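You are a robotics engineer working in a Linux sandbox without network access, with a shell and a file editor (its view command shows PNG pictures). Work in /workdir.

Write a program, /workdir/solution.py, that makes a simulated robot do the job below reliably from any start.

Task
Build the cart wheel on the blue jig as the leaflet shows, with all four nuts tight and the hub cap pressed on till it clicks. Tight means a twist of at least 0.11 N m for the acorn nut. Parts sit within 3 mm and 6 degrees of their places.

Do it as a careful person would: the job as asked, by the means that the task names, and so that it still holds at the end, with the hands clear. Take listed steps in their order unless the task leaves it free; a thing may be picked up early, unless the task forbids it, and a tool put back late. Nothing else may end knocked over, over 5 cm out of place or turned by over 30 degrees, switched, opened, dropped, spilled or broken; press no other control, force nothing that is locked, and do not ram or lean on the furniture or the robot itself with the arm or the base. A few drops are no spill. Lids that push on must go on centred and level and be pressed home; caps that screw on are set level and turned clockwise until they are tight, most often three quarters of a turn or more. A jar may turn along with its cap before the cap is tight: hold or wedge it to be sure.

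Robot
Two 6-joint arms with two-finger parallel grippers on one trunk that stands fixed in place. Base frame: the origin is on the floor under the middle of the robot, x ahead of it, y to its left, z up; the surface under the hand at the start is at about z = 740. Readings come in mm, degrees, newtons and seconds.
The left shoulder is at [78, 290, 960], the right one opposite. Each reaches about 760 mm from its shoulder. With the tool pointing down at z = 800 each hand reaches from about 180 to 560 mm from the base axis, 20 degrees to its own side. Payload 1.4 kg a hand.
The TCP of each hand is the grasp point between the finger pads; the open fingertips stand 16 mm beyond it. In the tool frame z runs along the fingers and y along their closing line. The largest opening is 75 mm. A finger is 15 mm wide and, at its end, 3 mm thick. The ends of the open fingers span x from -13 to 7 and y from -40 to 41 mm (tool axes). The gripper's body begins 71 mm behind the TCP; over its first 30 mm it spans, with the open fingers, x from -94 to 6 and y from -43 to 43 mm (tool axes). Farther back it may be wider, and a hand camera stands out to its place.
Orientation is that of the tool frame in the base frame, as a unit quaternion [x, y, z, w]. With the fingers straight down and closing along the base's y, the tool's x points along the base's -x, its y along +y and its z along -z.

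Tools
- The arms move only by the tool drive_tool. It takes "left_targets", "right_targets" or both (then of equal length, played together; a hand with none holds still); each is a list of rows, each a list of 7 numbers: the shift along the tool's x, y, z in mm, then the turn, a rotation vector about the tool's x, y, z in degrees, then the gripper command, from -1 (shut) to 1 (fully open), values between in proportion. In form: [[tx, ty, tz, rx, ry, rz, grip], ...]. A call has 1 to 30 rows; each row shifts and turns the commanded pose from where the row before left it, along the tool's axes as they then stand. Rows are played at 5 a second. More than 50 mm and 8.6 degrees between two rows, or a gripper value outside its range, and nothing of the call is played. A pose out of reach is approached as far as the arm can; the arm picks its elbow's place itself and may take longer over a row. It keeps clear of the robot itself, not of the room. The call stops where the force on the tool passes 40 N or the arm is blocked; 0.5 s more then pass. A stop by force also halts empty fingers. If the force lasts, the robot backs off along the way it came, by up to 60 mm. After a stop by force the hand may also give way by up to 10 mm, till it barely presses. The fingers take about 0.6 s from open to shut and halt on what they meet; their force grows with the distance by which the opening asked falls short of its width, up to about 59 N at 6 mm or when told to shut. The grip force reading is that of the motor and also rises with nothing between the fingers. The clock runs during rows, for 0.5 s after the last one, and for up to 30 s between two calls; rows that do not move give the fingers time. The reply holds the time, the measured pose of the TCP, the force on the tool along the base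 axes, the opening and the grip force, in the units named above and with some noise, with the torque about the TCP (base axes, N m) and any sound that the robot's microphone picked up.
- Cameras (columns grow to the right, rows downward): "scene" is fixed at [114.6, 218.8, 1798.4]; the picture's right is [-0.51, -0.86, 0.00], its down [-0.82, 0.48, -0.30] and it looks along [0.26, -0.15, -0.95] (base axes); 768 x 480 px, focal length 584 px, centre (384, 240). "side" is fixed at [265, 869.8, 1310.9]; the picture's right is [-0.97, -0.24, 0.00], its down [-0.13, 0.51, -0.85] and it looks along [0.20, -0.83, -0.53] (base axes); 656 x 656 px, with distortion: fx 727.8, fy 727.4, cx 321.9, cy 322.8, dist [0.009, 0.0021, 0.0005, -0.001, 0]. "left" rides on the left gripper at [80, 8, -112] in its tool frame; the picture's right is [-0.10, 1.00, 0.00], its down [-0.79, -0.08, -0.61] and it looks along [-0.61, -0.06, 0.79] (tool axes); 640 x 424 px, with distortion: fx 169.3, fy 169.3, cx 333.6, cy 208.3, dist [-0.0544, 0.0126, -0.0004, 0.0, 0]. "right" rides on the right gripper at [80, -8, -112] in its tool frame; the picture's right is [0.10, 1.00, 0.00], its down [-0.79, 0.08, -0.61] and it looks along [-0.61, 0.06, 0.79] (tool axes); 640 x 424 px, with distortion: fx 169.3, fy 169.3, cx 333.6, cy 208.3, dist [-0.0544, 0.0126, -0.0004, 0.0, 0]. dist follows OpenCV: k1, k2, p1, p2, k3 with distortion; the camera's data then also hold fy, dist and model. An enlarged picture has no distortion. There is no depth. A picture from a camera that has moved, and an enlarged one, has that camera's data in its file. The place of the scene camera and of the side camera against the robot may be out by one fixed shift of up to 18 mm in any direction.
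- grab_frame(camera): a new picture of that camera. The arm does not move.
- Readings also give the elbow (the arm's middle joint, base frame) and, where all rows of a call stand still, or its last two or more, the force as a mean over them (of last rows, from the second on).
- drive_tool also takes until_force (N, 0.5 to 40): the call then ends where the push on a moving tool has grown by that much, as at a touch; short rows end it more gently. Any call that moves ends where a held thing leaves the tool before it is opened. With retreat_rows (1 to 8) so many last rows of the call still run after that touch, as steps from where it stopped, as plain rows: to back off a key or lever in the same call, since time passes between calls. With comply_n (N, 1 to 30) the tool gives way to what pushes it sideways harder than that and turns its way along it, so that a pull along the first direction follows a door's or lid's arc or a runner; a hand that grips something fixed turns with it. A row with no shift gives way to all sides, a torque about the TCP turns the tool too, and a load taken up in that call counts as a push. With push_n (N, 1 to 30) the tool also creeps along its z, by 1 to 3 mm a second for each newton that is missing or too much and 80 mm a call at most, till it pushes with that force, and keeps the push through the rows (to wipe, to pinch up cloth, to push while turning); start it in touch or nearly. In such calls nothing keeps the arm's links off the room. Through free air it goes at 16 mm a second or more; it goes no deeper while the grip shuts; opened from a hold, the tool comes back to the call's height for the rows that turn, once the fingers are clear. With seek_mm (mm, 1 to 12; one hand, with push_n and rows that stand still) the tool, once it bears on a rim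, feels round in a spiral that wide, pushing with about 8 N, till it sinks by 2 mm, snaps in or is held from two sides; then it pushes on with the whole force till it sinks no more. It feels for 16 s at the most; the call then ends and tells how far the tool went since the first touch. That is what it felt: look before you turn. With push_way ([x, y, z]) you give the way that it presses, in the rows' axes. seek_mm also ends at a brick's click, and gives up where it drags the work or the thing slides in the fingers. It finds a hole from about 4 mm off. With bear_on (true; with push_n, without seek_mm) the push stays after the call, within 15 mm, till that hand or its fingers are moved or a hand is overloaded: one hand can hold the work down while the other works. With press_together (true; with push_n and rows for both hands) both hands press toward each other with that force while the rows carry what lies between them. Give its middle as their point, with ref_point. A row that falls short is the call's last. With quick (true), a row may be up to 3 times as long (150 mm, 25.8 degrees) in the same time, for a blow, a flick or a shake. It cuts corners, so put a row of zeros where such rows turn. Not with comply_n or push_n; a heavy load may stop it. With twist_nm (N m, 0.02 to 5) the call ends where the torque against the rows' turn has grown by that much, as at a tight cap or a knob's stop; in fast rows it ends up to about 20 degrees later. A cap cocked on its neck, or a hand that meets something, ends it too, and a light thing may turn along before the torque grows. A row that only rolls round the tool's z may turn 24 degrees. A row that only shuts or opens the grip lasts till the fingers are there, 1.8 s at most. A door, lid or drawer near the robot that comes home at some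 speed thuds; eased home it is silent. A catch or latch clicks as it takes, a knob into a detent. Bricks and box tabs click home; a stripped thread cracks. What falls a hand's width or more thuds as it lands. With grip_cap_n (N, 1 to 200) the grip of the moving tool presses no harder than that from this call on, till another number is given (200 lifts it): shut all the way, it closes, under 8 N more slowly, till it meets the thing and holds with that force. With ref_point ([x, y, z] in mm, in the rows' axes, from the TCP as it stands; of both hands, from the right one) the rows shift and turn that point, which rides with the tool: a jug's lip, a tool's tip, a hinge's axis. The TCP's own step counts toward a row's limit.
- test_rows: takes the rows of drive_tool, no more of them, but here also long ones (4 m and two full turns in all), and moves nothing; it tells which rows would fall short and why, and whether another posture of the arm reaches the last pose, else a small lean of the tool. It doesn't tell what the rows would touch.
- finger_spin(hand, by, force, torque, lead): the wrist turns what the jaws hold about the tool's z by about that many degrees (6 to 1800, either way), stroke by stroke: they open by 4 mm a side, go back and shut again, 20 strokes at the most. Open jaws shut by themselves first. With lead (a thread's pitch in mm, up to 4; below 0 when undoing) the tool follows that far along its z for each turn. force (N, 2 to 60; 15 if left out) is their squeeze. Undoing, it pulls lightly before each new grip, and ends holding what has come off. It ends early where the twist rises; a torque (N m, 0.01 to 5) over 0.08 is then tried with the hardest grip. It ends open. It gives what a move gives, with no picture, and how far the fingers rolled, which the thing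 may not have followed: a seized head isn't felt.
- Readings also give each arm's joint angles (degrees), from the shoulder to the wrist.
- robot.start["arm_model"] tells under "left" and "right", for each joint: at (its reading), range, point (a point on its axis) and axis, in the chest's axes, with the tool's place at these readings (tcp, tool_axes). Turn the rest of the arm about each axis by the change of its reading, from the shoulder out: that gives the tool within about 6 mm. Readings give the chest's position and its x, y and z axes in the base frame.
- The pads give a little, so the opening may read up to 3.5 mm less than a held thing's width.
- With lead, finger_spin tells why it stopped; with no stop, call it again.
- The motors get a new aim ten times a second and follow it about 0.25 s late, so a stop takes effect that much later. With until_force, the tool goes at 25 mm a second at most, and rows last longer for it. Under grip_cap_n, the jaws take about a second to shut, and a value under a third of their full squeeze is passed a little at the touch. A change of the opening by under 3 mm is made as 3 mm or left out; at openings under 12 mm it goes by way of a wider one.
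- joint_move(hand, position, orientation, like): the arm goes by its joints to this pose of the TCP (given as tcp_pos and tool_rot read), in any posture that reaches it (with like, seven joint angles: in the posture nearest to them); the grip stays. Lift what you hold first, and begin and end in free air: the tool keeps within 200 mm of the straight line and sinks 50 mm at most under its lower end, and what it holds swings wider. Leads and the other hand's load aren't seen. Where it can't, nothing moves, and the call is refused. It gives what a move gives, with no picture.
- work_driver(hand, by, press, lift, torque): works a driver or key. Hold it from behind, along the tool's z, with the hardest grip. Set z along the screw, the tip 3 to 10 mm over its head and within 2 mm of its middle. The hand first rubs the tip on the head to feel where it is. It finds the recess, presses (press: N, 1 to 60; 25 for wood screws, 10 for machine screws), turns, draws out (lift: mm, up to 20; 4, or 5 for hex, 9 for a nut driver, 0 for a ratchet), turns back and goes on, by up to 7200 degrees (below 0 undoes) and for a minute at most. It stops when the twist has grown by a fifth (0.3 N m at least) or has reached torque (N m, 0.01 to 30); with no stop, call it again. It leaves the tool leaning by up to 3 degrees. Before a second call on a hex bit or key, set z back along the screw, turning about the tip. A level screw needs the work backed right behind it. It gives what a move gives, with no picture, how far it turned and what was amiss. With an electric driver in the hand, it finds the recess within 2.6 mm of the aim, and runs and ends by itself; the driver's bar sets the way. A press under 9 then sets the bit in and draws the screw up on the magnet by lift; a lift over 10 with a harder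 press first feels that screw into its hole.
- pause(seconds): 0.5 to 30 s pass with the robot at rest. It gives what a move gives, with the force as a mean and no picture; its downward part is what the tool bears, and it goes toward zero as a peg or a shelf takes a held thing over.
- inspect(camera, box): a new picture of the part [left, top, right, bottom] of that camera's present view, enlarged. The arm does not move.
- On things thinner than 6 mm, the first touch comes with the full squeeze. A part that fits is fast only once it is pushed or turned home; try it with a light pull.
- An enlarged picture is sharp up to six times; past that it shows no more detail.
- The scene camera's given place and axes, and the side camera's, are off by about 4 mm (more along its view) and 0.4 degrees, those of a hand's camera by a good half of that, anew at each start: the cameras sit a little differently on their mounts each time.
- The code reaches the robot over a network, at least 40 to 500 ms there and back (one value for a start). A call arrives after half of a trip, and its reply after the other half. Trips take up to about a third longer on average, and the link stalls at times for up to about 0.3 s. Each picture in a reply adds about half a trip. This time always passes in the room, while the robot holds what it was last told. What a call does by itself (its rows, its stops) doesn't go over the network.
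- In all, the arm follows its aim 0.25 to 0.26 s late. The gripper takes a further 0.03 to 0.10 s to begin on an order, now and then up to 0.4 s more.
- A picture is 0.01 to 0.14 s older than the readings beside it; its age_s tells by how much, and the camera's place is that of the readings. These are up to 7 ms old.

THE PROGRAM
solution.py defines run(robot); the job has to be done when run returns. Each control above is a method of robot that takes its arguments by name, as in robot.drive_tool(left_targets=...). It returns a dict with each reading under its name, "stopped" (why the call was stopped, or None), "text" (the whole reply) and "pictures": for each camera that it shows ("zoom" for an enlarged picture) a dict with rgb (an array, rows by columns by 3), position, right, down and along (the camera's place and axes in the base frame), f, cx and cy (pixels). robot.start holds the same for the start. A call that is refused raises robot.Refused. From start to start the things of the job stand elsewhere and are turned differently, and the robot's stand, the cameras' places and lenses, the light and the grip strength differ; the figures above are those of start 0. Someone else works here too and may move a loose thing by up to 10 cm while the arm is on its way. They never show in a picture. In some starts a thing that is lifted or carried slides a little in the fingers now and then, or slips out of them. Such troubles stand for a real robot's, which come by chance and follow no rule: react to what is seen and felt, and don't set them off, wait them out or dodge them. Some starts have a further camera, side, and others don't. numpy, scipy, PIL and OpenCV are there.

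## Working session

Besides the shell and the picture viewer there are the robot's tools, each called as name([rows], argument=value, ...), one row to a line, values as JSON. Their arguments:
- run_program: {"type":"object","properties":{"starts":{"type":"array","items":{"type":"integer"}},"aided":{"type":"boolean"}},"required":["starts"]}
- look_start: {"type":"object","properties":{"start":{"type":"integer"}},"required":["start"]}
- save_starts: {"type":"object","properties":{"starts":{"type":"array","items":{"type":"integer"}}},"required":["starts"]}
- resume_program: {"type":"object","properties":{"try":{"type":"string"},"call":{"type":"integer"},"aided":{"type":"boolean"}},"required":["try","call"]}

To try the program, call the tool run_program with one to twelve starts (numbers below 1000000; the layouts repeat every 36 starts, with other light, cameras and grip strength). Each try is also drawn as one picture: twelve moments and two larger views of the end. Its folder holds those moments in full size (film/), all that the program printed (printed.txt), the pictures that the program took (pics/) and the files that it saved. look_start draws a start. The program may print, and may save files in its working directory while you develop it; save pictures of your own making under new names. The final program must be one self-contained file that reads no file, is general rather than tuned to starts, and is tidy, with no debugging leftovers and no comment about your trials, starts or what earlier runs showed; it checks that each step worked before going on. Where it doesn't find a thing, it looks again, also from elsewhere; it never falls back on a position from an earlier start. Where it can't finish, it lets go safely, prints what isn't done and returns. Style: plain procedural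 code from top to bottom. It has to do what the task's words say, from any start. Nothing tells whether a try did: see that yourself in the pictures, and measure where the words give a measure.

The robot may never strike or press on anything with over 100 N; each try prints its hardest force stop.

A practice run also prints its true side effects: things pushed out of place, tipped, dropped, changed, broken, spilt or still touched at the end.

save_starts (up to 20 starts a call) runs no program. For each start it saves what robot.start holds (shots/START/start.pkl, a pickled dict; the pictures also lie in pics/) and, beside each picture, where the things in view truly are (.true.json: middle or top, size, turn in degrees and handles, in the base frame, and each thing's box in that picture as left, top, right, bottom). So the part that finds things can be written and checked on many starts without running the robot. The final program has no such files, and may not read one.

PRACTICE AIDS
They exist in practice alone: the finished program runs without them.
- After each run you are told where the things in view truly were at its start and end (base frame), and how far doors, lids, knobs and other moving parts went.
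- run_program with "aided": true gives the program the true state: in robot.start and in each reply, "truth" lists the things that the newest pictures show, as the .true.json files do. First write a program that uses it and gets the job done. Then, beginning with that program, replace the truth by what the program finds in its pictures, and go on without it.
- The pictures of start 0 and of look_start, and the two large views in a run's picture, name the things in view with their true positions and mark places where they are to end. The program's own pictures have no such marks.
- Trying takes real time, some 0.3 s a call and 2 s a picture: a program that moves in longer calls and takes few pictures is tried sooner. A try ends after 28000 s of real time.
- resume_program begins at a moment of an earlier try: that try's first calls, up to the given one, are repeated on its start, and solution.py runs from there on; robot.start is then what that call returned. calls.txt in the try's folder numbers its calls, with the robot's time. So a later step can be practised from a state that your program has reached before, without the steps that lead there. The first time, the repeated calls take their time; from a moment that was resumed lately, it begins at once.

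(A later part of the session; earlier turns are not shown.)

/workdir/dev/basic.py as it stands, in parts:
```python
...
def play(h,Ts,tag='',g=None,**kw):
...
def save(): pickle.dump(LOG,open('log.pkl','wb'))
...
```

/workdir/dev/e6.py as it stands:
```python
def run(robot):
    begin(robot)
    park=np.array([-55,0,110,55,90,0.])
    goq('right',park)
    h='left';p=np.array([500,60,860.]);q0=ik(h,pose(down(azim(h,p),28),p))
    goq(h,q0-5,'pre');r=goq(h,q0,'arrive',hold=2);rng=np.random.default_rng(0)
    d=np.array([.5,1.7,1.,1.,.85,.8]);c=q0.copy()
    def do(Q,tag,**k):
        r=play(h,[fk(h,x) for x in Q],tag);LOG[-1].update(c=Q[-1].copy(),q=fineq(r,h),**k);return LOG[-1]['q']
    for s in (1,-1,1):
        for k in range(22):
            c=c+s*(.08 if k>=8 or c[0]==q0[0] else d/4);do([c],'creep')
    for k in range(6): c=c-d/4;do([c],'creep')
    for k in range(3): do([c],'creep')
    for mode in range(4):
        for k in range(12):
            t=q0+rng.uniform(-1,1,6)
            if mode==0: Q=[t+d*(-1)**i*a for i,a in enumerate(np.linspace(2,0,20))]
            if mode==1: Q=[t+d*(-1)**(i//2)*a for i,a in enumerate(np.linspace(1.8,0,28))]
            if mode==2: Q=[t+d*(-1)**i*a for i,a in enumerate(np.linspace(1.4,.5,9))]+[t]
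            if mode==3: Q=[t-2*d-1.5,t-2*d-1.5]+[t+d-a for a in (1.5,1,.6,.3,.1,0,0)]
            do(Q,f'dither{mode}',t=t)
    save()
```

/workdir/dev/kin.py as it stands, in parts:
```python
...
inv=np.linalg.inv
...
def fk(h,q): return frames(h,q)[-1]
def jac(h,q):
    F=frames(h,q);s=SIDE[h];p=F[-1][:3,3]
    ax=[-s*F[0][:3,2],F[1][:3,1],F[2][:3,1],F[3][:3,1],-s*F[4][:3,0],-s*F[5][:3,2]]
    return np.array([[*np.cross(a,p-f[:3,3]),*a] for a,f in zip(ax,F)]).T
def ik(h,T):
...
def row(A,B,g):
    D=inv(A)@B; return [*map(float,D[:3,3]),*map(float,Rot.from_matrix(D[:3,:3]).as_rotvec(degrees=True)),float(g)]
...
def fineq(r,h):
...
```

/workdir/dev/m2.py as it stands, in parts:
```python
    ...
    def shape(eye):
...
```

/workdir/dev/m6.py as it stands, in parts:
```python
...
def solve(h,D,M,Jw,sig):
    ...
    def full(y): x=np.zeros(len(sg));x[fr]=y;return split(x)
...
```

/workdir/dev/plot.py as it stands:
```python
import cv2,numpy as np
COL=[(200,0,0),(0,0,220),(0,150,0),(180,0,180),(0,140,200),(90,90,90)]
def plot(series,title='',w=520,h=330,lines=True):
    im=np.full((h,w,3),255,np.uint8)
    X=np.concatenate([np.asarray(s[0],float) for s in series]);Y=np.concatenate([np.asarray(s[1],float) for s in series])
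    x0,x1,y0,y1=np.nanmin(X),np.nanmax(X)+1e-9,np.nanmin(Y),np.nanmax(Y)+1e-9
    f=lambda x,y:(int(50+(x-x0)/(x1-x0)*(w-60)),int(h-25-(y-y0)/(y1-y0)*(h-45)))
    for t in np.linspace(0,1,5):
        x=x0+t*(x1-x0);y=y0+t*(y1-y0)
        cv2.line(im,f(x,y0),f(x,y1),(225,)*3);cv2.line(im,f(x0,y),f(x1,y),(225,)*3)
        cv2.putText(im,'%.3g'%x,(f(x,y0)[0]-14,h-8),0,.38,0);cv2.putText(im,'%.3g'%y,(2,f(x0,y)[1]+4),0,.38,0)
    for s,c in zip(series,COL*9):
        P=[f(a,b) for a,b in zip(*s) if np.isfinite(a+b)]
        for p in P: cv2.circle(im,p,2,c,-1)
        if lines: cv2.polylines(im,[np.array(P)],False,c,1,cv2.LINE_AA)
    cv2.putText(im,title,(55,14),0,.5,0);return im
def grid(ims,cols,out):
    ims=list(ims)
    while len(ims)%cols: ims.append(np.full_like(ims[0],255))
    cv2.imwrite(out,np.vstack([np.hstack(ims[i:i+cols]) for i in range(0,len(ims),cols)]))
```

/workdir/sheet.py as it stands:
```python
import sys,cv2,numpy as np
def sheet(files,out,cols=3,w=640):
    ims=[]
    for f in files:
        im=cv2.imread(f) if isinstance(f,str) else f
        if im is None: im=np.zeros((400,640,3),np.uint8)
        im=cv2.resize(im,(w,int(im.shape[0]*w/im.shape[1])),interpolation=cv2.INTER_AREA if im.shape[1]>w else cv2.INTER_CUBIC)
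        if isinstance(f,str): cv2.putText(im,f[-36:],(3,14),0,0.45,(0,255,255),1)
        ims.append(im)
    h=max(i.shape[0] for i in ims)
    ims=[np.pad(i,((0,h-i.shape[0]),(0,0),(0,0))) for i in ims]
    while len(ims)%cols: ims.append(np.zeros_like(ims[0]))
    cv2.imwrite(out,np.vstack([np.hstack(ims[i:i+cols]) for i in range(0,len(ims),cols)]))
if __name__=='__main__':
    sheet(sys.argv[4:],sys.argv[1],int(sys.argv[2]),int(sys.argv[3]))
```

run_program(starts=[3,13])

```text
start 3: the program crashed; ended at 88 s after 79 calls; force stops 0; side effects: none; picture: runs/009_start3/film.png
truly, at the start (base frame, mm): red rim half middle [383.0, -173.0, 766.0], turned -85.0 degrees; white rim half middle [598.0, -157.0, 748.0], turned -76.0 degrees; ribbed cart tire middle [417.0, 300.0, 761.0], turned -87.0 degrees; flanged bearing middle [337.0, 469.0, 746.0], turned -110.0 degrees; flanged bearing middle [482.0, 442.0, 746.0], turned 9.0 degrees; brass spacer middle [591.0, 460.0, 754.0], turned -108.0 degrees; orange dust seal middle [371.0, -324.0, 744.0], turned -114.0 degrees; rim bolt middle [322.0, 89.0, 751.0], turned -116.0 degrees; yellow zinc washer middle [668.0, 258.0, 758.0], turned -96.0 degrees; rim bolt middle [417.0, 106.0, 751.0], turned -110.0 degrees; yellow zinc washer middle [663.0, 216.0, 758.0], turned -96.0 degrees; rim bolt middle [401.0, 33.0, 751.0], turned -60.0 degrees; yellow zinc washer middle [658.0, 174.0, 758.0], turned -96.0 degrees; rim bolt middle [350.0, -7.0, 751.0], turned -71.0 degrees; yellow zinc washer middle [654.0, 133.0, 758.0], turned -96.0 degrees; acorn nut middle [530.0, -269.0, 751.0], turned 32.0 degrees
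truly, at the end (base frame, mm): red rim half middle [383.0, -173.0, 766.0], turned -85.0 degrees; white rim half middle [598.0, -157.0, 748.0], turned -76.0 degrees; ribbed cart tire middle [417.0, 300.0, 761.0], turned -87.0 degrees; flanged bearing middle [337.0, 469.0, 746.0], turned -110.0 degrees; flanged bearing middle [482.0, 442.0, 746.0], turned 9.0 degrees; brass spacer middle [591.0, 460.0, 754.0], turned -108.0 degrees; orange dust seal middle [371.0, -324.0, 744.0], turned -114.0 degrees; rim bolt middle [322.0, 89.0, 751.0], turned -116.0 degrees; yellow zinc washer middle [668.0, 258.0, 758.0], turned -96.0 degrees; rim bolt middle [417.0, 106.0, 751.0], turned -110.0 degrees; yellow zinc washer middle [663.0, 216.0, 758.0], turned -96.0 degrees; rim bolt middle [401.0, 33.0, 751.0], turned -60.0 degrees; yellow zinc washer middle [658.0, 174.0, 758.0], turned -96.0 degrees; rim bolt middle [350.0, -7.0, 751.0], turned -71.0 degrees; yellow zinc washer middle [654.0, 133.0, 758.0], turned -96.0 degrees; acorn nut middle [530.0, -269.0, 751.0], turned 32.0 degrees
Traceback (most recent call last):
  File "solution.py", line 125, in run
    do(Q,f'dither{mode}',t=t)
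    ~~^^^^^^^^^^^^^^^^^^^^^^^
  File "solution.py", line 112, in do
    r=play(h,[fk(h,x) for x in Q],tag);LOG[-1].update(c=Q[-1].copy(),q=fineq(r,h),**k);return LOG[-1]['q']
  File "solution.py", line 64, in play
    for i in range(0,len(rows),30): r=RB[0].drive_tool(**{h+'_targets':rows[i:i+30]},**kw)
                                      ~~~~~~~~~~~~~~~~^^^^^^^^^^^^^^^^^^^^^^^^^^^^^^^^^^^^
Refused: row 2 steps farther than a row can; nothing moved

start 13: the program crashed; ended at 82 s after 79 calls; force stops 0; side effects: none; picture: runs/009_start13/film.png
truly, at the start (base frame, mm): red rim half middle [406.0, -217.0, 766.0], turned -90.0 degrees; white rim half middle [589.0, -148.0, 748.0], turned -69.0 degrees; ribbed cart tire middle [456.0, 272.0, 761.0], turned -81.0 degrees; flanged bearing middle [376.0, 445.0, 746.0], turned -65.0 degrees; flanged bearing middle [452.0, 458.0, 746.0], turned -5.0 degrees; brass spacer middle [515.0, 428.0, 754.0], turned -62.0 degrees; orange dust seal middle [342.0, -324.0, 744.0], turned -92.0 degrees; rim bolt middle [338.0, 89.0, 751.0], turned -121.0 degrees; yellow zinc washer middle [629.0, 195.0, 758.0], turned -81.0 degrees; rim bolt middle [374.0, 124.0, 751.0], turned -89.0 degrees; yellow zinc washer middle [636.0, 154.0, 758.0], turned -81.0 degrees; rim bolt middle [373.0, -34.0, 751.0], turned -82.0 degrees; yellow zinc washer middle [642.0, 112.0, 758.0], turned -81.0 degrees; rim bolt middle [399.0, 19.0, 751.0], turned -59.0 degrees; yellow zinc washer middle [649.0, 71.0, 758.0], turned -81.0 degrees; acorn nut middle [462.0, -313.0, 751.0], turned -14.0 degrees
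truly, at the end (base frame, mm): red rim half middle [406.0, -217.0, 766.0], turned -90.0 degrees; white rim half middle [589.0, -148.0, 748.0], turned -69.0 degrees; ribbed cart tire middle [456.0, 272.0, 761.0], turned -81.0 degrees; flanged bearing middle [376.0, 445.0, 746.0], turned -65.0 degrees; flanged bearing middle [452.0, 458.0, 746.0], turned -5.0 degrees; brass spacer middle [515.0, 428.0, 754.0], turned -62.0 degrees; orange dust seal middle [342.0, -324.0, 744.0], turned -92.0 degrees; rim bolt middle [338.0, 89.0, 751.0], turned -121.0 degrees; yellow zinc washer middle [629.0, 195.0, 758.0], turned -81.0 degrees; rim bolt middle [374.0, 124.0, 751.0], turned -89.0 degrees; yellow zinc washer middle [636.0, 154.0, 758.0], turned -81.0 degrees; rim bolt middle [373.0, -34.0, 751.0], turned -82.0 degrees; yellow zinc washer middle [642.0, 112.0, 758.0], turned -81.0 degrees; rim bolt middle [399.0, 19.0, 751.0], turned -59.0 degrees; yellow zinc washer middle [649.0, 71.0, 758.0], turned -81.0 degrees; acorn nut middle [462.0, -313.0, 751.0], turned -14.0 degrees
Traceback (most recent call last):
  File "solution.py", line 125, in run
    do(Q,f'dither{mode}',t=t)
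    ~~^^^^^^^^^^^^^^^^^^^^^^^
  File "solution.py", line 112, in do
    r=play(h,[fk(h,x) for x in Q],tag);LOG[-1].update(c=Q[-1].copy(),q=fineq(r,h),**k);return LOG[-1]['q']
  File "solution.py", line 64, in play
    for i in range(0,len(rows),30): r=RB[0].drive_tool(**{h+'_targets':rows[i:i+30]},**kw)
                                      ~~~~~~~~~~~~~~~~^^^^^^^^^^^^^^^^^^^^^^^^^^^^^^^^^^^^
Refused: row 2 steps farther than a row can; nothing moved
```

```bash
cd /workdir; python - <<'E'
s=open('dev/e6.py').read()
s=s.replace("np.linspace(2,0,20)","np.linspace(1.6,0,20)").replace("r=play(h,[fk(h,x) for x in Q],tag)","r=play(h,[fk(h,x) for x in Q],tag,**({} if tag=='creep' else dict(quick=True)))").replace("    for mode in range(4):","    save()\n    for mode in range(4):")
open('dev/e6.py','w').write(s)
E
cat dev/kin.py dev/basic.py dev/e6.py > solution.py
```

```text
(no output)
```

run_program(starts=[3])

```text
start 3: the program ran to its end; ended at 291 s after 126 calls; force stops 0; side effects: none; picture: runs/010_start3/film.png
truly, at the start (base frame, mm): red rim half middle [383.0, -173.0, 766.0], turned -85.0 degrees; white rim half middle [598.0, -157.0, 748.0], turned -76.0 degrees; ribbed cart tire middle [417.0, 300.0, 761.0], turned -87.0 degrees; flanged bearing middle [337.0, 469.0, 746.0], turned -110.0 degrees; flanged bearing middle [482.0, 442.0, 746.0], turned 9.0 degrees; brass spacer middle [591.0, 460.0, 754.0], turned -108.0 degrees; orange dust seal middle [371.0, -324.0, 744.0], turned -114.0 degrees; rim bolt middle [322.0, 89.0, 751.0], turned -116.0 degrees; yellow zinc washer middle [668.0, 258.0, 758.0], turned -96.0 degrees; rim bolt middle [417.0, 106.0, 751.0], turned -110.0 degrees; yellow zinc washer middle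 [663.0, 216.0, 758.0], turned -96.0 degrees; rim bolt middle [401.0, 33.0, 751.0], turned -60.0 degrees; yellow zinc washer middle [658.0, 174.0, 758.0], turned -96.0 degrees; rim bolt middle [350.0, -7.0, 751.0], turned -71.0 degrees; yellow zinc washer middle [654.0, 133.0, 758.0], turned -96.0 degrees; acorn nut middle [530.0, -269.0, 751.0], turned 32.0 degrees
truly, at the end (base frame, mm): red rim half middle [383.0, -173.0, 766.0], turned -85.0 degrees; white rim half middle [598.0, -157.0, 748.0], turned -76.0 degrees; ribbed cart tire middle [417.0, 300.0, 761.0], turned -87.0 degrees; flanged bearing middle [337.0, 469.0, 746.0], turned -110.0 degrees; flanged bearing middle [482.0, 442.0, 746.0], turned 9.0 degrees; brass spacer middle [591.0, 460.0, 754.0], turned -108.0 degrees; orange dust seal middle [371.0, -324.0, 744.0], turned -114.0 degrees; rim bolt middle [322.0, 89.0, 751.0], turned -116.0 degrees; yellow zinc washer middle [668.0, 258.0, 758.0], turned -96.0 degrees; rim bolt middle [417.0, 106.0, 751.0], turned -110.0 degrees; yellow zinc washer middle [663.0, 216.0, 758.0], turned -96.0 degrees; rim bolt middle [401.0, 33.0, 751.0], turned -60.0 degrees; yellow zinc washer middle [658.0, 174.0, 758.0], turned -96.0 degrees; rim bolt middle [350.0, -7.0, 751.0], turned -71.0 degrees; yellow zinc washer middle [654.0, 133.0, 758.0], turned -96.0 degrees; acorn nut middle [530.0, -269.0, 751.0], turned 32.0 degrees
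```

```bash
cd /workdir; cat > dev/m9.py <<'E'
exec(open('dev/kin.py').read());exec(open('dev/plot.py').read())
L=pickle.load(open(f'runs/010_start3/log.pkl','rb'))
C=[l for l in L if l['tag']=='creep'];c=np.array([l['c'] for l in C]);q=np.array([l['q'] for l in C])
grid([plot([(c[:,j],q[:,j])],f'q{j+1}',w=600,h=420) for j in range(6)],3,'v/a.png')
for m in range(4):
    e=np.array([l['q']-l['t'] for l in L if l['tag']==f'dither{m}']);print(m,e.mean(0),e.std(0))
print([round(l['dt'],2) for l in L[::8]])
E
python dev/m9.py
```

```text
0 [0.18 0.18 0.03 0.34 0.33 0.21] [0.12 0.52 0.28 0.29 0.19 0.34]
1 [ 0.41  0.27 -0.41  0.74  0.29  0.26] [0.1  0.23 0.32 0.32 0.1  0.11]
2 [ 0.56 -0.04 -0.62  1.32  0.53  0.33] [0.2  0.55 0.45 0.24 0.31 0.38]
3 [ 0.59 -0.16 -0.25  1.23  0.48  0.34] [0.08 0.19 0.34 0.18 0.17 0.09]
[1.41, 0.88, 0.7, 0.73, 0.67, 0.63, 0.92, 0.67, 0.7, 0.78, 3.07, 3.1, 4.2, 1.88, 2.1, 1.56]
```

View /workdir/v/a.png

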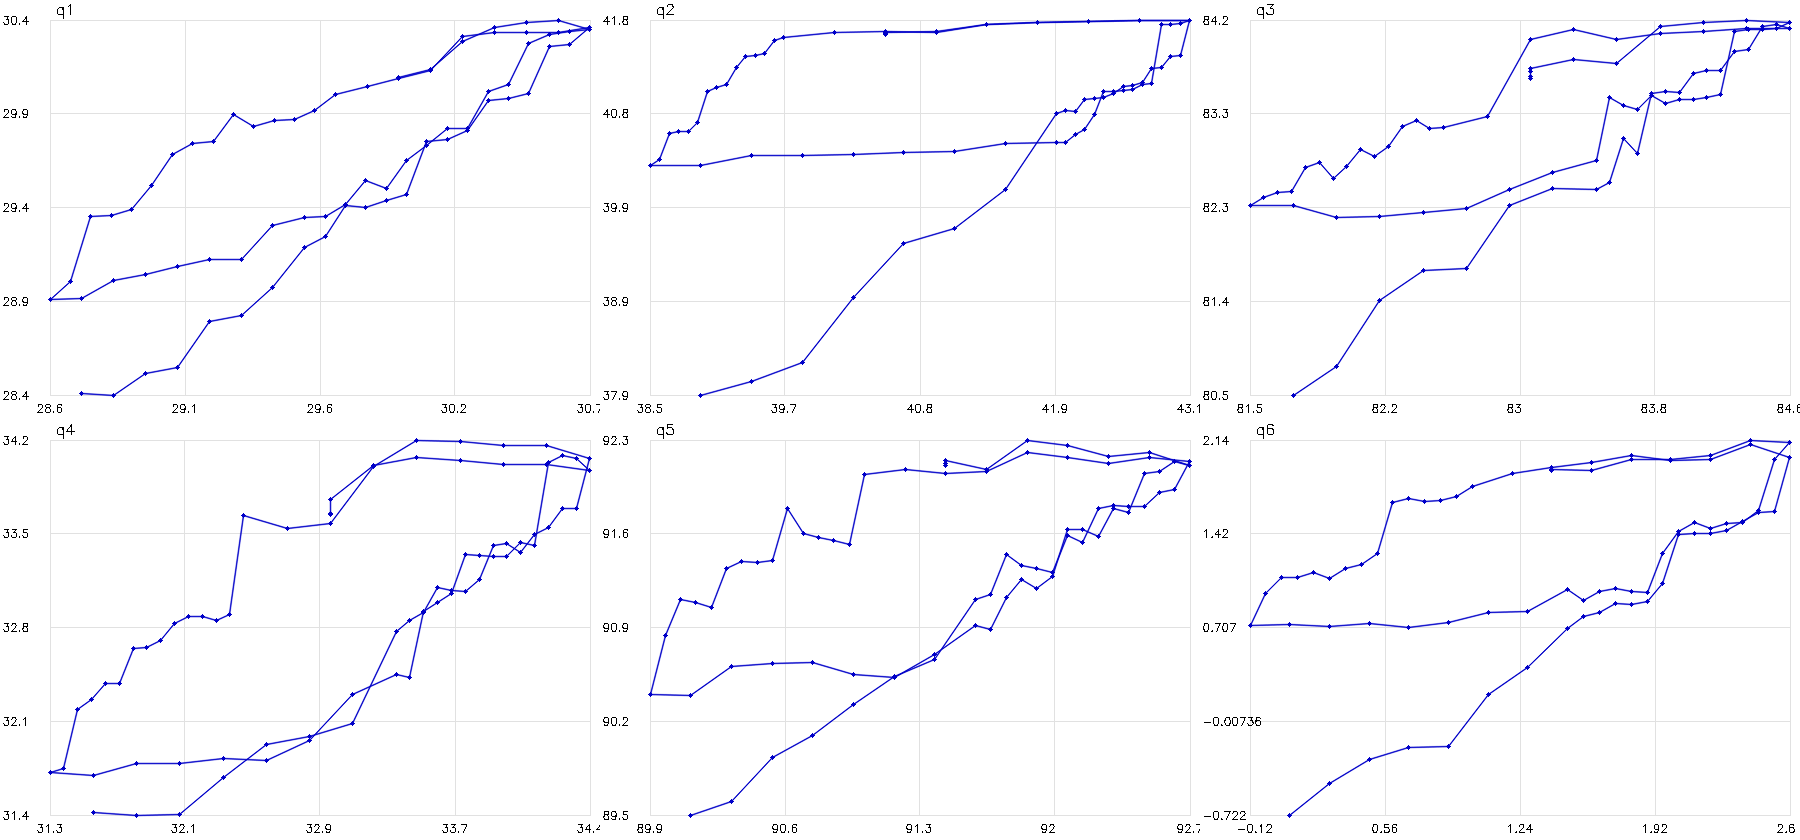

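```bash
cd /workdir; cat > dev/m9.py <<'E'
exec(open('dev/kin.py').read());exec(open('dev/plot.py').read())
ims=[]
for run in ('010_start3','008_start13'):
  L=[l for l in pickle.load(open(f'runs/{run}/log.pkl','rb')) if 'cmd' in l and l['h']=='left'][5:]
  q=np.array([fineq(l['r'],'left') for l in L]);c=np.array([ik('left',l['cmd']) for l in L])
  tau=np.array([(jac('left',a)*np.r_[[1e-3]*3,[1]*3][:,None]).T@np.r_[l['r']['left_wrist_force'],l['r']['left_moment']] for a,l in zip(q,L)])
  for j in range(6):
    p=np.polyfit(np.radians(c-q)[:,j],tau[:,j],1)
    ims.append(plot([((c-q)[:,j],tau[:,j])],f'q{j+1} {p[0]:.1f} {p[1]:.2f}',w=330,h=330,lines=False))
grid(ims,6,'v/a.png');print(L[-1]['r']['text'])
E
python dev/m9.py
```

```text
time: 388.8
left_tcp_pos: [518.6, 80.8, 854.4]
left_tool_rot: [0.226, 0.95, -0.03, 0.212]
left_wrist_force: [-2.1, 1.1, -0.4]
left_moment: [0.01, -0.01, -0.02]
left_grip_width: 74.9
left_grasp_force: 0.0
left_joint angles: [26.3, 43.8, 0.0, 73.5, 38.0, 92.0, -1.0]
left_elbow: [242.1, 209.9, 1150.1]
right_tcp_pos: [227.0, -538.2, 952.9]
right_tool_rot: [0.459, 0.879, -0.062, 0.118]
right_wrist_force: [-0.1, -0.3, -0.3]
right_moment: [-0.02, 0.02, 0.0]
right_grip_width: 74.9
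right_grasp_force: 0.0
right_joint angles: [-55.0, -0.2, 0.0, 110.2, 54.6, 90.1, 0.1]
right_elbow: [71.1, -316.1, 1223.9]
left joints allow a turn about the tool's z of: [120.0, -120.0]
chest position: [0.1, -0.1, 959.9]
chest axes: [[1.0, 0.0, 0.0], [0.0, 1.0, 0.0], [0.0, 0.0, 1.0]]
```

View /workdir/v/a.png

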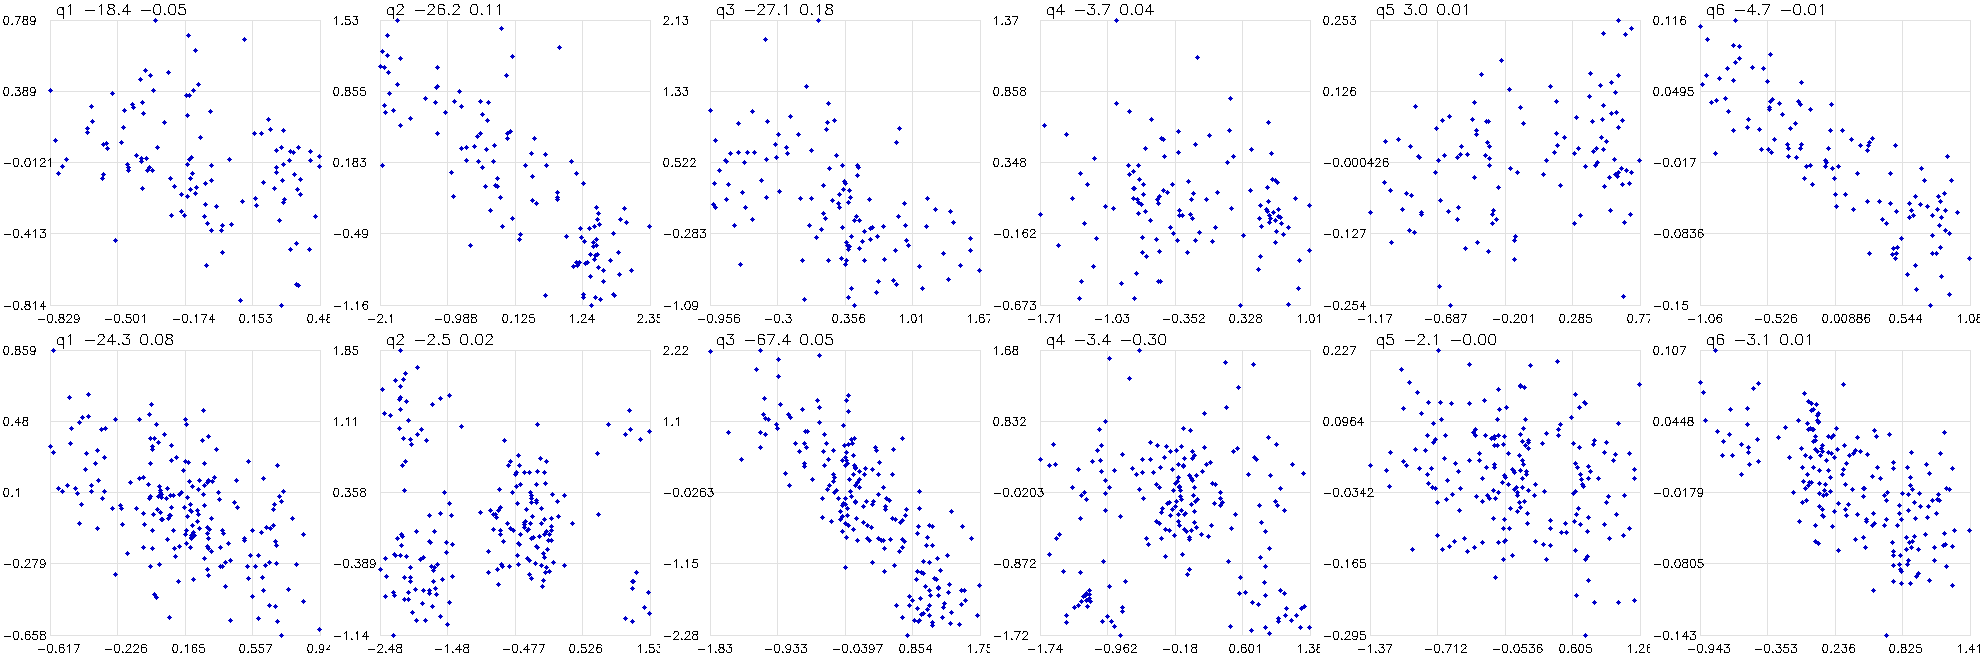

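```bash
mkdir -p /workdir/src && cd /workdir/src && cat > p1_geom.py <<'E'
"""Builds the cart wheel on the blue jig. Lengths are in mm, angles in degrees, forces in N."""
import itertools

import cv2
import numpy as np
from numpy.linalg import inv, norm
from scipy.spatial import ConvexHull
from scipy.spatial.transform import Rotation

cv2.setNumThreads(1)

TABLE = 740.0
SIDE = {'left': 1, 'right': -1}
OTHER = {'left': 'right', 'right': 'left'}
RAD = np.pi / 180

world = {}      # the robot, the jig, the loose parts and the parts that are built in
arms = {}       # what is known of each arm


class Trouble(Exception):
    """A step that cannot be finished."""


# ---------------------------------------------------------------- geometry

def rx(a):
    c, s = np.cos(a * RAD), np.sin(a * RAD)
    return np.array([[1, 0, 0], [0, c, -s], [0, s, c]])


def ry(a):
    c, s = np.cos(a * RAD), np.sin(a * RAD)
    return np.array([[c, 0, s], [0, 1, 0], [-s, 0, c]])


def rz(a):
    c, s = np.cos(a * RAD), np.sin(a * RAD)
    return np.array([[c, -s, 0], [s, c, 0], [0, 0, 1]])


def pose(rot=None, at=(0, 0, 0)):
    out = np.eye(4)
    out[:3, 3] = at
    if rot is not None:
        out[:3, :3] = rot
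    return out


def shift(x=0.0, y=0.0, z=0.0):
    return pose(at=(x, y, z))


def apply(frame, points):
    return np.asarray(points, float) @ frame[:3, :3].T + frame[:3, 3]


def twist(six):
    return pose(Rotation.from_rotvec(six[3:], degrees=True).as_matrix(), six[:3])


def untwist(frame):
    return np.r_[frame[:3, 3], Rotation.from_matrix(frame[:3, :3]).as_rotvec(degrees=True)]


def unit(v):
    return v / (norm(v, axis=-1, keepdims=True) + 1e-12)


def wrap(angle, period=360.0):
    return (angle + period / 2) % period - period / 2


def yaw_of(frame):
    """Turn about the vertical, for upright parts and for hands whose closing line is level."""
    return np.arctan2(-frame[0, 1], frame[1, 1]) / RAD


def lean_of(frame):
    return np.arccos(np.clip(frame[2, 2], -1, 1)) / RAD


def pointing(yaw, tilt):
    """Fingers down, their tips leaning by tilt towards the heading yaw."""
    return rz(yaw) @ ry(180 - tilt)


def blend(a, b, share):
    step = untwist(inv(a) @ b)
    return a @ twist(step * share)

E
cat > p2_arm.py <<'E'

# ---------------------------------------------------------------- the arms

LOWEST = np.array([-140, -80, 26, -83, 8, -110.0])
HIGHEST = np.array([165, 112, 168, 83, 172, 110.0])
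FRICTION = np.array([0.5, 1.7, 0.9, 0.9, 0.7, 0.75])        # how far each joint trails its aim
SCATTER = np.array([0.1, 0.22, 0.3, 0.2, 0.16, 0.2])        # how well each joint makes a small step
STIFFNESS = np.array([80, 80, 80, 10, 10, 10.0]) * RAD      # N m for each degree
ERROR_SIZES = np.r_[30, 30, 6, 0.02, 0.02, 4, [3] * 6, [3] * 6, [0.2] * 6, [1.0] * 6]
MIDDLE = np.array([30, 45, 70, 40, 90, 0.0])


def links(hand, q):
    """The frames of the six joints and of the tool, as the motors read them."""
    s = SIDE[hand]
    steps = [pose(rz(-s * q[0]), (60, 300 * s, 960)), pose(ry(q[1]), (20, 0, 0)), pose(ry(q[2]), (0, 0, 264)),
             pose(ry(q[3]), (-60, 0, 245)), pose(rx(-s * (q[4] - 90)), (0, 0, 74)), pose(rz(-s * q[5])),
             shift(44, 0, 166.3)]
    return list(itertools.accumulate(steps, np.matmul))


def jacobian(hand, q, point):
    """Shift of the point and turn of the tool for one degree of each joint."""
    f, s = links(hand, q), SIDE[hand]
    axes = np.array([-s * f[0][:3, 2], f[1][:3, 1], f[2][:3, 1], f[3][:3, 1], -s * f[4][:3, 0], -s * f[5][:3, 2]])
    levers = point - np.array([frame[:3, 3] for frame in f[:6]])
    return np.vstack([np.cross(axes, levers).T * RAD, axes.T])


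def solve_joints(hand, tool):
    s, rot = SIDE[hand], tool[:3, :3]
    wrist = tool[:3, 3] - rot @ [44, 0, 166.3] - [60, 300 * s, 960]
    swing = np.arctan2(wrist[1], wrist[0]) / RAD
    rot = rz(-swing) @ rot
    pitch, side = np.arctan2(rot[0, 2], rot[2, 2]) / RAD % 360, -np.arcsin(rot[1, 2]) / RAD
    rot = rx(-side) @ ry(-pitch) @ rot
    out, up = norm(wrist[:2]) - 20 - 74 * np.sin(pitch * RAD), wrist[2] - 74 * np.cos(pitch * RAD)
    upper, fore = 264, np.hypot(60, 245)
    bend = np.arccos(np.clip((out ** 2 + up ** 2 - upper ** 2 - fore ** 2) / (2 * upper * fore), -1, 1))
    shoulder = (np.arctan2(out, up) - np.arctan2(fore * np.sin(bend), upper + fore * np.cos(bend))) / RAD
    elbow = (bend + np.arctan2(60, 245)) / RAD
    roll = np.arctan2(rot[1, 0], rot[0, 0]) / RAD
    return np.array([-s * swing, shoulder, elbow, pitch - shoulder - elbow, 90 - s * side, -s * roll])


def error_terms(hand, q, play):
    """The arm's errors: of its foot, of its joints (zero, play, scale) and of its hand."""
    e = arms[hand]['errors']
    return twist(e[:6]), e[6:12] - e[18:24] * play + e[24:] * (q - MIDDLE) / 100, twist(e[12:18])


def model_pose(hand, q, play):
    foot, joints, palm = error_terms(hand, q, play)
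    return foot @ links(hand, q + joints)[-1] @ palm


def hand_pose(hand):
    """Where the fingers truly are, as far as known."""
    arm = arms[hand]
    return arm['patch'] @ model_pose(hand, arm['q'], arm['play'])


def joints_for(hand, target):
    arm = arms[hand]
    foot, _, palm = error_terms(hand, MIDDLE, 0)
    q = solve_joints(hand, inv(arm['patch'] @ foot) @ target @ inv(palm))
    return q - error_terms(hand, q, arm['play'])[1]


def joint_room(hand, target):
    q = joints_for(hand, target)
    return min((q - LOWEST).min(), (HIGHEST - q).min())


def fit_errors(hand):
    """Fits the arm's errors to all poses that its camera has measured against the jig."""
    arm = arms[hand]
    spread = np.array([0.4, 0.4, 0.4, 0.12, 0.12, 0.12])
    for _ in range(4):
        normal, right = np.diag(ERROR_SIZES ** -2.0), -arm['errors'] / ERROR_SIZES ** 2
        for q, play, seen in arm['sightings']:
            foot, joints, _ = error_terms(hand, q, play)
            here = model_pose(hand, q, play)
            miss = untwist(inv(here) @ world['jig']['pose'] @ seen) / spread
            local = np.kron(np.eye(2), here[:3, :3].T)
            by_foot = np.eye(6)
            by_foot[:3, 3:] = np.cross(np.eye(3), here[:3, 3] - foot[:3, 3]).T * RAD
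            by_joint = (local @ np.kron(np.eye(2), foot[:3, :3])
                        @ jacobian(hand, q + joints, apply(inv(foot), here[:3, 3])))
            rows = np.hstack([local @ by_foot, by_joint, np.eye(6), -by_joint * play, by_joint * (q - MIDDLE) / 100])
            rows /= spread[:, None]
            weight = 1 / (1 + miss @ miss / 30)
            normal += weight * rows.T @ rows
            right += weight * rows.T @ miss
        arm['errors'] = arm['errors'] + np.linalg.solve(normal, right)


def note_joints(hand, tool):
    arm = arms[hand]
    q = solve_joints(hand, tool)
    arm['play'] = np.clip(arm['play'] + (q - arm['q']) / 0.2 * (abs(q - arm['q']) > 0.15), -1, 1)
    arm['q'] = q


def read_tool(reply, hand):
    return pose(Rotation.from_quat(reply[hand + '_tool_rot']).as_matrix(), reply[hand + '_tcp_pos'])


def take_readings(reply):
    for hand, arm in arms.items():
        note_joints(hand, read_tool(reply, hand))
        arm['width'] = reply[hand + '_grip_width']
        arm['force'] = np.array(reply[hand + '_wrist_force'])
        arm['moment'] = np.array(reply[hand + '_moment'])


def rows_between(a, b, opening):
    step = untwist(inv(a) @ b)
    n = int(max(norm(step[:3]) / 48, norm(step[3:]) / 8.3)) + 1
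    stops = [blend(a, b, i / n) for i in range(n + 1)]
    return [[*map(float, untwist(inv(p) @ r)), float(opening / 37.5 - 1)] for p, r in zip(stops, stops[1:])]


def send(hand, aims, opening=None, **options):
    """Plays joint aims, one a row. The opening is one value or one for each aim."""
    arm = arms[hand]
    openings = np.broadcast_to(arm['opening'] if opening is None else opening, len(aims))
    tools = [links(hand, q)[-1] for q in [arm['aim'], *aims]]
    rows = [row for a, b, o in zip(tools, tools[1:], openings) for row in rows_between(a, b, o)]
    arm['aim'], arm['opening'] = aims[-1], openings[-1]
    for first in range(0, len(rows), 30):
        reply = world['robot'].drive_tool(**{hand + '_targets': rows[first:first + 30]}, **options)
        take_readings(reply)
        if reply['stopped']:
            arm['aim'], arm['side'] = arm['q'], np.zeros(6)
            break
    return reply


def trail(arm, side):
    """How far the aims must lead for the joints to move to these sides."""
    return (arm['lead'][1] + arm['lead'][0]) / 2 + side * (arm['lead'][1] - arm['lead'][0]) / 2


def learn_trail(arm, pushed, rate):
    for j in np.flatnonzero(pushed):
        way, side = int(arm['side'][j] > 0), arm['side'][j]
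        found = np.clip(arm['aim'][j] - arm['q'][j], side * FRICTION[j] - 2.5, side * FRICTION[j] + 2.5)
        arm['lead'][way, j] += rate * (found - arm['lead'][way, j])


def follow(hand, path, opening=None, extra=0.0, free=True, **options):
    """Takes the joints along a path, their aims leading by what friction takes, plus extra."""
    arm = arms[hand]
    aims, turned_at = [], arm['q'].copy()
    moved = np.zeros(6, bool)
    for q, more in zip(path, np.broadcast_to(extra, (len(path), 6))):
        going = abs(q - turned_at) > 0.12
        arm['side'] = np.where(going, np.sign(q - turned_at), arm['side'])
        turned_at = np.where(going, q, turned_at)
        moved |= going
        aims.append(q + trail(arm, arm['side']) + more)
    reply = send(hand, aims, opening, **options)
    if free:
        learn_trail(arm, moved & (arm['side'] != 0), 0.4)
    return reply


def eased(n):
    return (1 - np.cos(np.arange(1, n + 1) * np.pi / n)) / 2


def line_to(hand, start, end, pace):
    """Joint path of a straight, eased move; pace is the mean step of a row."""
    step = untwist(inv(start) @ end)
    n = int(max(norm(step[:3]) / pace, norm(step[3:]) / min(5, pace / 3))) + 2
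    path = [joints_for(hand, blend(start, end, share)) for share in eased(n)]
    return [np.clip(q, LOWEST - [0, 0, 8, 3, 3, 4], HIGHEST + 3) for q in path]


def move(hand, *targets, pace=25, opening=None):
    stops = [hand_pose(hand), *targets]
    path = [q for a, b in zip(stops, stops[1:]) for q in line_to(hand, a, b, pace)]
    return follow(hand, path + path[-1:], opening)


def miss_of(hand, target, point):
    """Shift of a point of the hand, and turn, that would bring the hand to the target."""
    here = hand_pose(hand)
    return np.r_[apply(target, point) - apply(here, point), untwist(target @ inv(here))[3:]]


def nudge(hand, miss, point, allowed):
    """One small correction, by those joints that promise to leave the least of the miss."""
    arm = arms[hand]
    rows = jacobian(hand, arm['q'], apply(hand_pose(hand), point)) / allowed[:, None]
    miss = miss / allowed
    best = (np.inf,)
    for chosen in itertools.product((False, True), repeat=6):
        chosen = np.array(chosen)
        if chosen.any():
            part = rows[:, chosen]
            step = np.linalg.solve(part.T @ part + 0.01 * np.eye(chosen.sum()), part.T @ miss)
            cost = norm(miss - part @ step) ** 2 + 0.5 * norm(part * SCATTER[chosen]) ** 2
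            if cost < best[0]:
                best = (cost, chosen, step)
    _, chosen, step = best
    goal = arm['q'].copy()
    goal[chosen] += step
    arm['side'][chosen] = np.sign(step)
    aim = np.where(chosen, goal + trail(arm, arm['side']), arm['aim'])
    send(hand, [aim, aim])
    learn_trail(arm, chosen, 0.6)


def settle(hand, target, point=(0, 0, 0), allowed=(1, 1, 1, 1.5, 1.5, 1.5), tries=6):
    """Corrects the hand's pose until each part of its miss is about within what is allowed."""
    allowed = np.array(allowed, float)
    for _ in range(tries):
        miss = miss_of(hand, target, point)
        if norm(miss / allowed) < 1.3:
            return True
        nudge(hand, miss, point, allowed)
    return norm(miss_of(hand, target, point) / allowed) < 1.3


def set_fingers(hand, opening, rows=3, **options):
    return send(hand, [arms[hand]['aim']] * rows, opening, **options)

E
cat > p3_vision.py <<'E'

# ---------------------------------------------------------------- seeing

def camera_frame(picture):
    u, _, v = np.linalg.svd(np.array([picture['right'], picture['down'], picture['along']]).T)
    return pose(u @ v, picture['position'])


def pixels(view, points):
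    """Array positions of points given in the camera's frame."""
    return points[..., :2] / np.maximum(points[..., 2:], 1.0) * view['f'] + view['centre']


def look(hand, point, span):
    """An enlarged picture, about span wide at the point; None if the point is out of sight."""
    arm = arms[hand]
    lens = arm['lens']
    seen = apply(inv(hand_pose(hand) @ arm['mount']), point)
    ray = seen[:2] / max(seen[2], 1.0)
    r2 = min(ray @ ray, 4.0)
    middle = ray * (1 + lens['k'][0] * r2 + lens['k'][1] * r2 ** 2) * lens['f'] + lens['centre']
    if not ((middle > 0) & (middle < lens['size'])).all():
        return None
    half = lens['size'] / 2 * np.clip(span * lens['f'] * norm(seen) / seen[2] ** 2 / lens['size'][0], 1 / 6, 0.99)
    middle = np.clip(middle, half, lens['size'] - half)
    return picture_of(hand, [int(v) for v in (*(middle - half), *(middle + half))])


def picture_of(hand, box):
    arm = arms[hand]
    picture = world['robot'].inspect(camera=hand, box=box)['pictures']['zoom']
    note_joints(hand, camera_frame(picture) @ inv(arm['given mount']))
    return {'hand': hand, 'rgb': picture['rgb'], 'f': picture['f'], 'pose': hand_pose(hand), 'width': arm['width'],
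            'centre': np.array([picture['cx'], picture['cy']]) - 0.5, 'slopes': {}}


def eye_of(view):
    return view['pose'] @ arms[view['hand']]['mount']


def in_picture(view, spots, border=3):
    return ((spots > border) & (spots < np.array(view['rgb'].shape[1::-1]) - 1 - border)).all(-1)


def sample(image, spots):
    spots = spots.astype('f4')
    return cv2.remap(image, spots[..., 0], spots[..., 1], cv2.INTER_LINEAR)


def slopes(view, blur):
    if blur not in view['slopes']:
        image = cv2.GaussianBlur(np.sqrt(view['rgb'].astype('f4') + 8) * 16, (0, 0), blur)
        view['slopes'][blur] = (cv2.Sobel(image, -1, 1, 0, scale=blur / 8), cv2.Sobel(image, -1, 0, 1, scale=blur / 8))
    return view['slopes'][blur]


def contrast(view, blur, spots, normals):
    """Strength of the picture's edges at the spots, as far as they run square to the normals."""
    gx, gy = (sample(image, spots) for image in slopes(view, blur))
    nx, ny = normals[..., :1].astype('f4'), normals[..., 1:].astype('f4')
    return np.maximum(norm(gx * nx + gy * ny, axis=-1) - 0.7 * norm(gy * nx - gx * ny, axis=-1), 0)


def outline(shape, eye, spacing):
    """Points and tangents along a shape's edges, seen from the eye (all in the shape's frame)."""
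    points, tangents = [], []
    for x, y, r, z in shape['rings']:
        n = int(np.clip(2 * np.pi * r / spacing, 10, 120))
        a = (np.arange(n) + 0.5) * 2 * np.pi / n
        points.append(np.c_[x + r * np.cos(a), y + r * np.sin(a), np.full(n, z)])
        tangents.append(np.c_[-np.sin(a), np.cos(a), np.zeros(n)])
    lines = list(shape['lines'])
    for x, y, r, low, high in shape['sides']:
        towards = np.arctan2(eye[1] - y, eye[0] - x)
        aside = np.arccos(min(1, r / np.hypot(eye[0] - x, eye[1] - y)))
        for a in (towards - aside, towards + aside):
            lines.append([np.array([x + r * np.cos(a), y + r * np.sin(a), z]) for z in (low, high)])
    for x, y, z, r in shape['balls']:
        away = np.array([x, y, z]) - eye
        right = unit(np.cross(away, [0, 0, 1]))
        up = unit(np.cross(right, away))
        a = np.linspace(0.2, np.pi - 0.2, int(np.clip(np.pi * r / spacing, 5, 30)))[:, None]
        points.append([x, y, z] + r * (np.cos(a) * right + np.sin(a) * up))
        tangents.append(np.cos(a) * up - np.sin(a) * right)
    for a, b in lines:
        n = int(np.clip(norm(b - a) / spacing, 2, 24))
        points.append(a + (np.arange(n)[:, None] + 1) / (n + 1) * (b - a))
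        tangents.append(np.tile(unit(b - a), (n, 1)))
    return np.vstack(points), np.vstack(tangents)


def hidden(points, eye, shape, margin):
    """Which points the shape, grown by the margin, hides from the eye (all in the shape's frame)."""
    way = eye - points + 1e-7
    out = np.zeros(len(points), bool)
    if shape['tubes']:
        x, y, inner, outer, low, high = np.array(shape['tubes'], float).T
        ox, oy, dx, dy, dz = points[:, :1] - x, points[:, 1:2] - y, way[:, :1], way[:, 1:2], way[:, 2:]
        flat = dx ** 2 + dy ** 2
        middle = -(ox * dx + oy * dy) / flat
        nearest = ox ** 2 + oy ** 2 - middle ** 2 * flat
        half = np.sqrt(np.maximum((outer + margin) ** 2 - nearest, 0) / flat)
        a, b = (low - margin - points[:, 2:]) / dz, (high + margin - points[:, 2:]) / dz
        enter = np.maximum(np.maximum(np.minimum(a, b), middle - half), 0)
        leave = np.minimum(np.minimum(np.maximum(a, b), middle + half), 1)
        farthest = nearest + flat * np.maximum((enter - middle) ** 2, (leave - middle) ** 2)
        out |= ((leave > enter) & ((inner == 0) | (farthest > (inner - margin) ** 2))).any(1)
    for planes in shape['hulls']:
        rate = way @ planes[:, :3].T
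        cross = (margin - planes[:, 3] - points @ planes[:, :3].T) / rate
        out |= np.where(rate > 0, cross, 1).min(1) > np.where(rate < 0, cross, 0).max(1)
    return out


def place_of(thing, views=()):
    """A thing's pose. That of a held thing is kept against its hand."""
    if not thing['holder']:
        return thing['pose']
    own = [view['pose'] for view in views if view['hand'] == thing['holder']]
    return (own[0] if own else hand_pose(thing['holder'])) @ thing['pose']


def visible_edges(view, thing, views, screens, spacing=7):
    """World points, pixel places and pixel normals of the edges of a thing that the view shows."""
    eye, place = eye_of(view), place_of(thing, views)
    local_eye = apply(inv(place), eye[:3, 3])
    points, tangents = outline(thing['shape'], local_eye, spacing * norm(local_eye) / view['f'])
    shown = ~hidden(points, local_eye, thing['shape'], -0.2)
    points, tangents = apply(place, points[shown]), tangents[shown] @ place[:3, :3].T
    seen = apply(inv(eye), points)
    spots = pixels(view, seen)
    shown = in_picture(view, spots) & (seen[:, 2] > 20)
    for other in screens:
        if other is not thing and shown.any():
            back = inv(place_of(other, views))
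            shown[shown] = ~hidden(apply(back, points[shown]), apply(back, eye[:3, 3]), other['shape'],
                                   other['shape']['margin'])
    along = unit(pixels(view, seen + 0.05 * tangents @ eye[:3, :3]) - spots)[shown]
    return points[shown], spots[shown], np.c_[-along[:, 1], along[:, 0]]


def nearest_edges(view, spots, normals, reach):
    """Distance along each normal to the likeliest edge, and how sure that edge is."""
    steps = np.arange(-2 * reach - 2, 2 * reach + 3) / 2
    blur = 1.0 if reach < 5 else 1.5 if reach < 10 else 2.5
    g = contrast(view, blur, spots[:, None] + steps[:, None] * normals[:, None], normals[:, None])
    peak = (g[:, 1:-1] >= g[:, 2:]) & (g[:, 1:-1] > g[:, :-2])
    score = peak * np.minimum(g[:, 1:-1], 10) * np.exp(-0.85 * (steps[1:-1] / reach) ** 2)
    rows, best = np.arange(len(g)), score.argmax(1) + 1
    before, top, after = g[rows, best - 1], g[rows, best], g[rows, best + 1]
    distance = steps[best] + 0.25 * np.clip((before - after) / (before - 2 * top + after - 1e-9), -1, 1)
    return distance, np.clip(top / 2.2 - 0.6, 0, 1) * peak.any(1)


def pose_rows(frame, points, pull):
    """Change of the pixel distances for a small twist of the frame that carries the points."""
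    pull = pull @ frame[:3, :3]
    return np.hstack([pull, np.cross(apply(inv(frame), points), pull) * RAD])


def fit(views, things, free, screens=(), reaches=(10, 6, 3, 2, 2)):
    """Lays the things' edges on those of the views.

    free lists (view or thing, six spreads): these poses are corrected in place. Each thing is told as 'match'
    which share of its edges was found, and as 'count' how many were in sight.
    """
    before = [item['pose'].copy() for item, _ in free]
    firm = np.concatenate([np.maximum(spread, 1e-3) for _, spread in free]) ** -2.0
    screens = [*things, *screens, *(fingers_of(view) for view in views)]
    for reach in reaches:
        found = []
        for view, (index, thing) in itertools.product(views, enumerate(things)):
            others = [s for s in screens if not (s['kind'] == thing['kind'] == 'fingers')]
            points, spots, normals = visible_edges(view, thing, views, others)
            if not len(points):
                continue
            eye = eye_of(view)
            seen = apply(inv(eye), points)
            pull = np.c_[normals, -(normals * seen[:, :2]).sum(1) / seen[:, 2]] * view['f'] / seen[:, 2:]
            pull = pull @ eye[:3, :3].T
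            rows = np.zeros((len(points), len(firm)))
            for k, (item, _) in enumerate(free):
                if item is thing:
                    rows[:, 6 * k:6 * k + 6] = pose_rows(place_of(thing, views), points, pull)
                elif 'hand' in item:
                    sign = int(item['hand'] == thing['holder']) - int(item is view)
                    rows[:, 6 * k:6 * k + 6] = sign * pose_rows(item['pose'], points, pull)
            found.append((rows, *nearest_edges(view, spots, normals, reach), np.full(len(points), index)))
        if not found:
            break
        rows, distance, sure, owner = (np.concatenate(column) for column in zip(*found))
        back = -np.concatenate([untwist(inv(start) @ item['pose']) for start, (item, _) in zip(before, free)])
        step, scale = np.zeros(len(firm)), max(reach / 3, 0.8)
        for _ in range(6):
            weight = 0.3 * sure / (1 + ((distance - rows @ step) / scale) ** 2) ** 2 / scale ** 2
            step = np.linalg.solve(rows.T @ (rows * weight[:, None]) + np.diag(firm),
                                   rows.T @ (weight * distance) + firm * back)
        for k, (item, _) in enumerate(free):
            item['pose'] = item['pose'] @ twist(step[6 * k:6 * k + 6])
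    for index, thing in enumerate(things):
        good = (sure * (abs(distance - rows @ step) < 1.3))[owner == index] if found else []
        thing['count'], thing['match'] = len(good), float(np.sum(good) / max(len(good), 8))


def sweep(views, thing, shifts, screens=(), blur=2.0):
    """How well the thing's edges show in the views for each of the shifts (world axes)."""
    total, count = np.zeros(len(shifts)), 0
    screens = [*screens, *(fingers_of(view) for view in views if thing['kind'] != 'fingers')]
    for view in views:
        points, _, normals = visible_edges(view, thing, views, screens)
        keep = np.unique(np.linspace(0, len(points) - 1, min(len(points), 70)).astype(int))
        count += len(keep)
        back = inv(eye_of(view))
        for first in range(0, len(shifts) if len(keep) else 0, 3000):
            spots = pixels(view, apply(back, points[keep]) + shifts[first:first + 3000, None] @ back[:3, :3].T)
            total[first:first + 3000] += np.minimum(contrast(view, blur, spots, normals[keep]) / 6, 1).sum(1)
    return total / max(count, 12)


def grid(*axes):
    """Shifts on a grid; each axis is (direction, reach, step)."""
    ranges = [np.arange(-int(reach / step), int(reach / step) + 1) * step for _, reach, step in axes]
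    return np.stack(np.meshgrid(*ranges), -1).reshape(-1, len(axes)) @ np.array([way for way, _, _ in axes], float)


def level_grid(reach, step):
    return grid(((1, 0, 0), reach, step), ((0, 1, 0), reach, step))


def on_plane(view, spots, height):
    """Where the rays through the spots meet the level plane at that height."""
    eye = eye_of(view)
    spots = np.atleast_2d(spots)
    rays = np.c_[(spots - view['centre']) / view['f'], np.ones(len(spots))] @ eye[:3, :3].T
    return eye[:3, 3] + rays * (height - eye[2, 3]) / np.minimum(rays[:, 2:], -0.05)

E
cd /workdir; python - <<'E'
import pickle,cv2,numpy as np
from sheet import sheet
s=pickle.load(open('shots/3/start.pkl','rb'));print({k:v for k,v in s['pictures']['left'].items() if k!='rgb'})
sheet([f'shots/{i}/pics/000_left.png' for i in range(20)],'v/a.png',5,400)
E
```

```text
{'position': array([ 207. ,  179.9, 1123.4]), 'right': array([ 0.1118,  0.9936, -0.0136]), 'down': array([ 0.7863, -0.0801,  0.6126]), 'along': array([ 0.6076, -0.0792, -0.7902]), 'f': 169.3, 'cx': 333.6, 'cy': 208.3, 'fy': 169.3, 'dist': array([-0.0544,  0.0126, -0.0004,  0.    ,  0.    ]), 'model': 'radial', 'age_s': 0.035}
```

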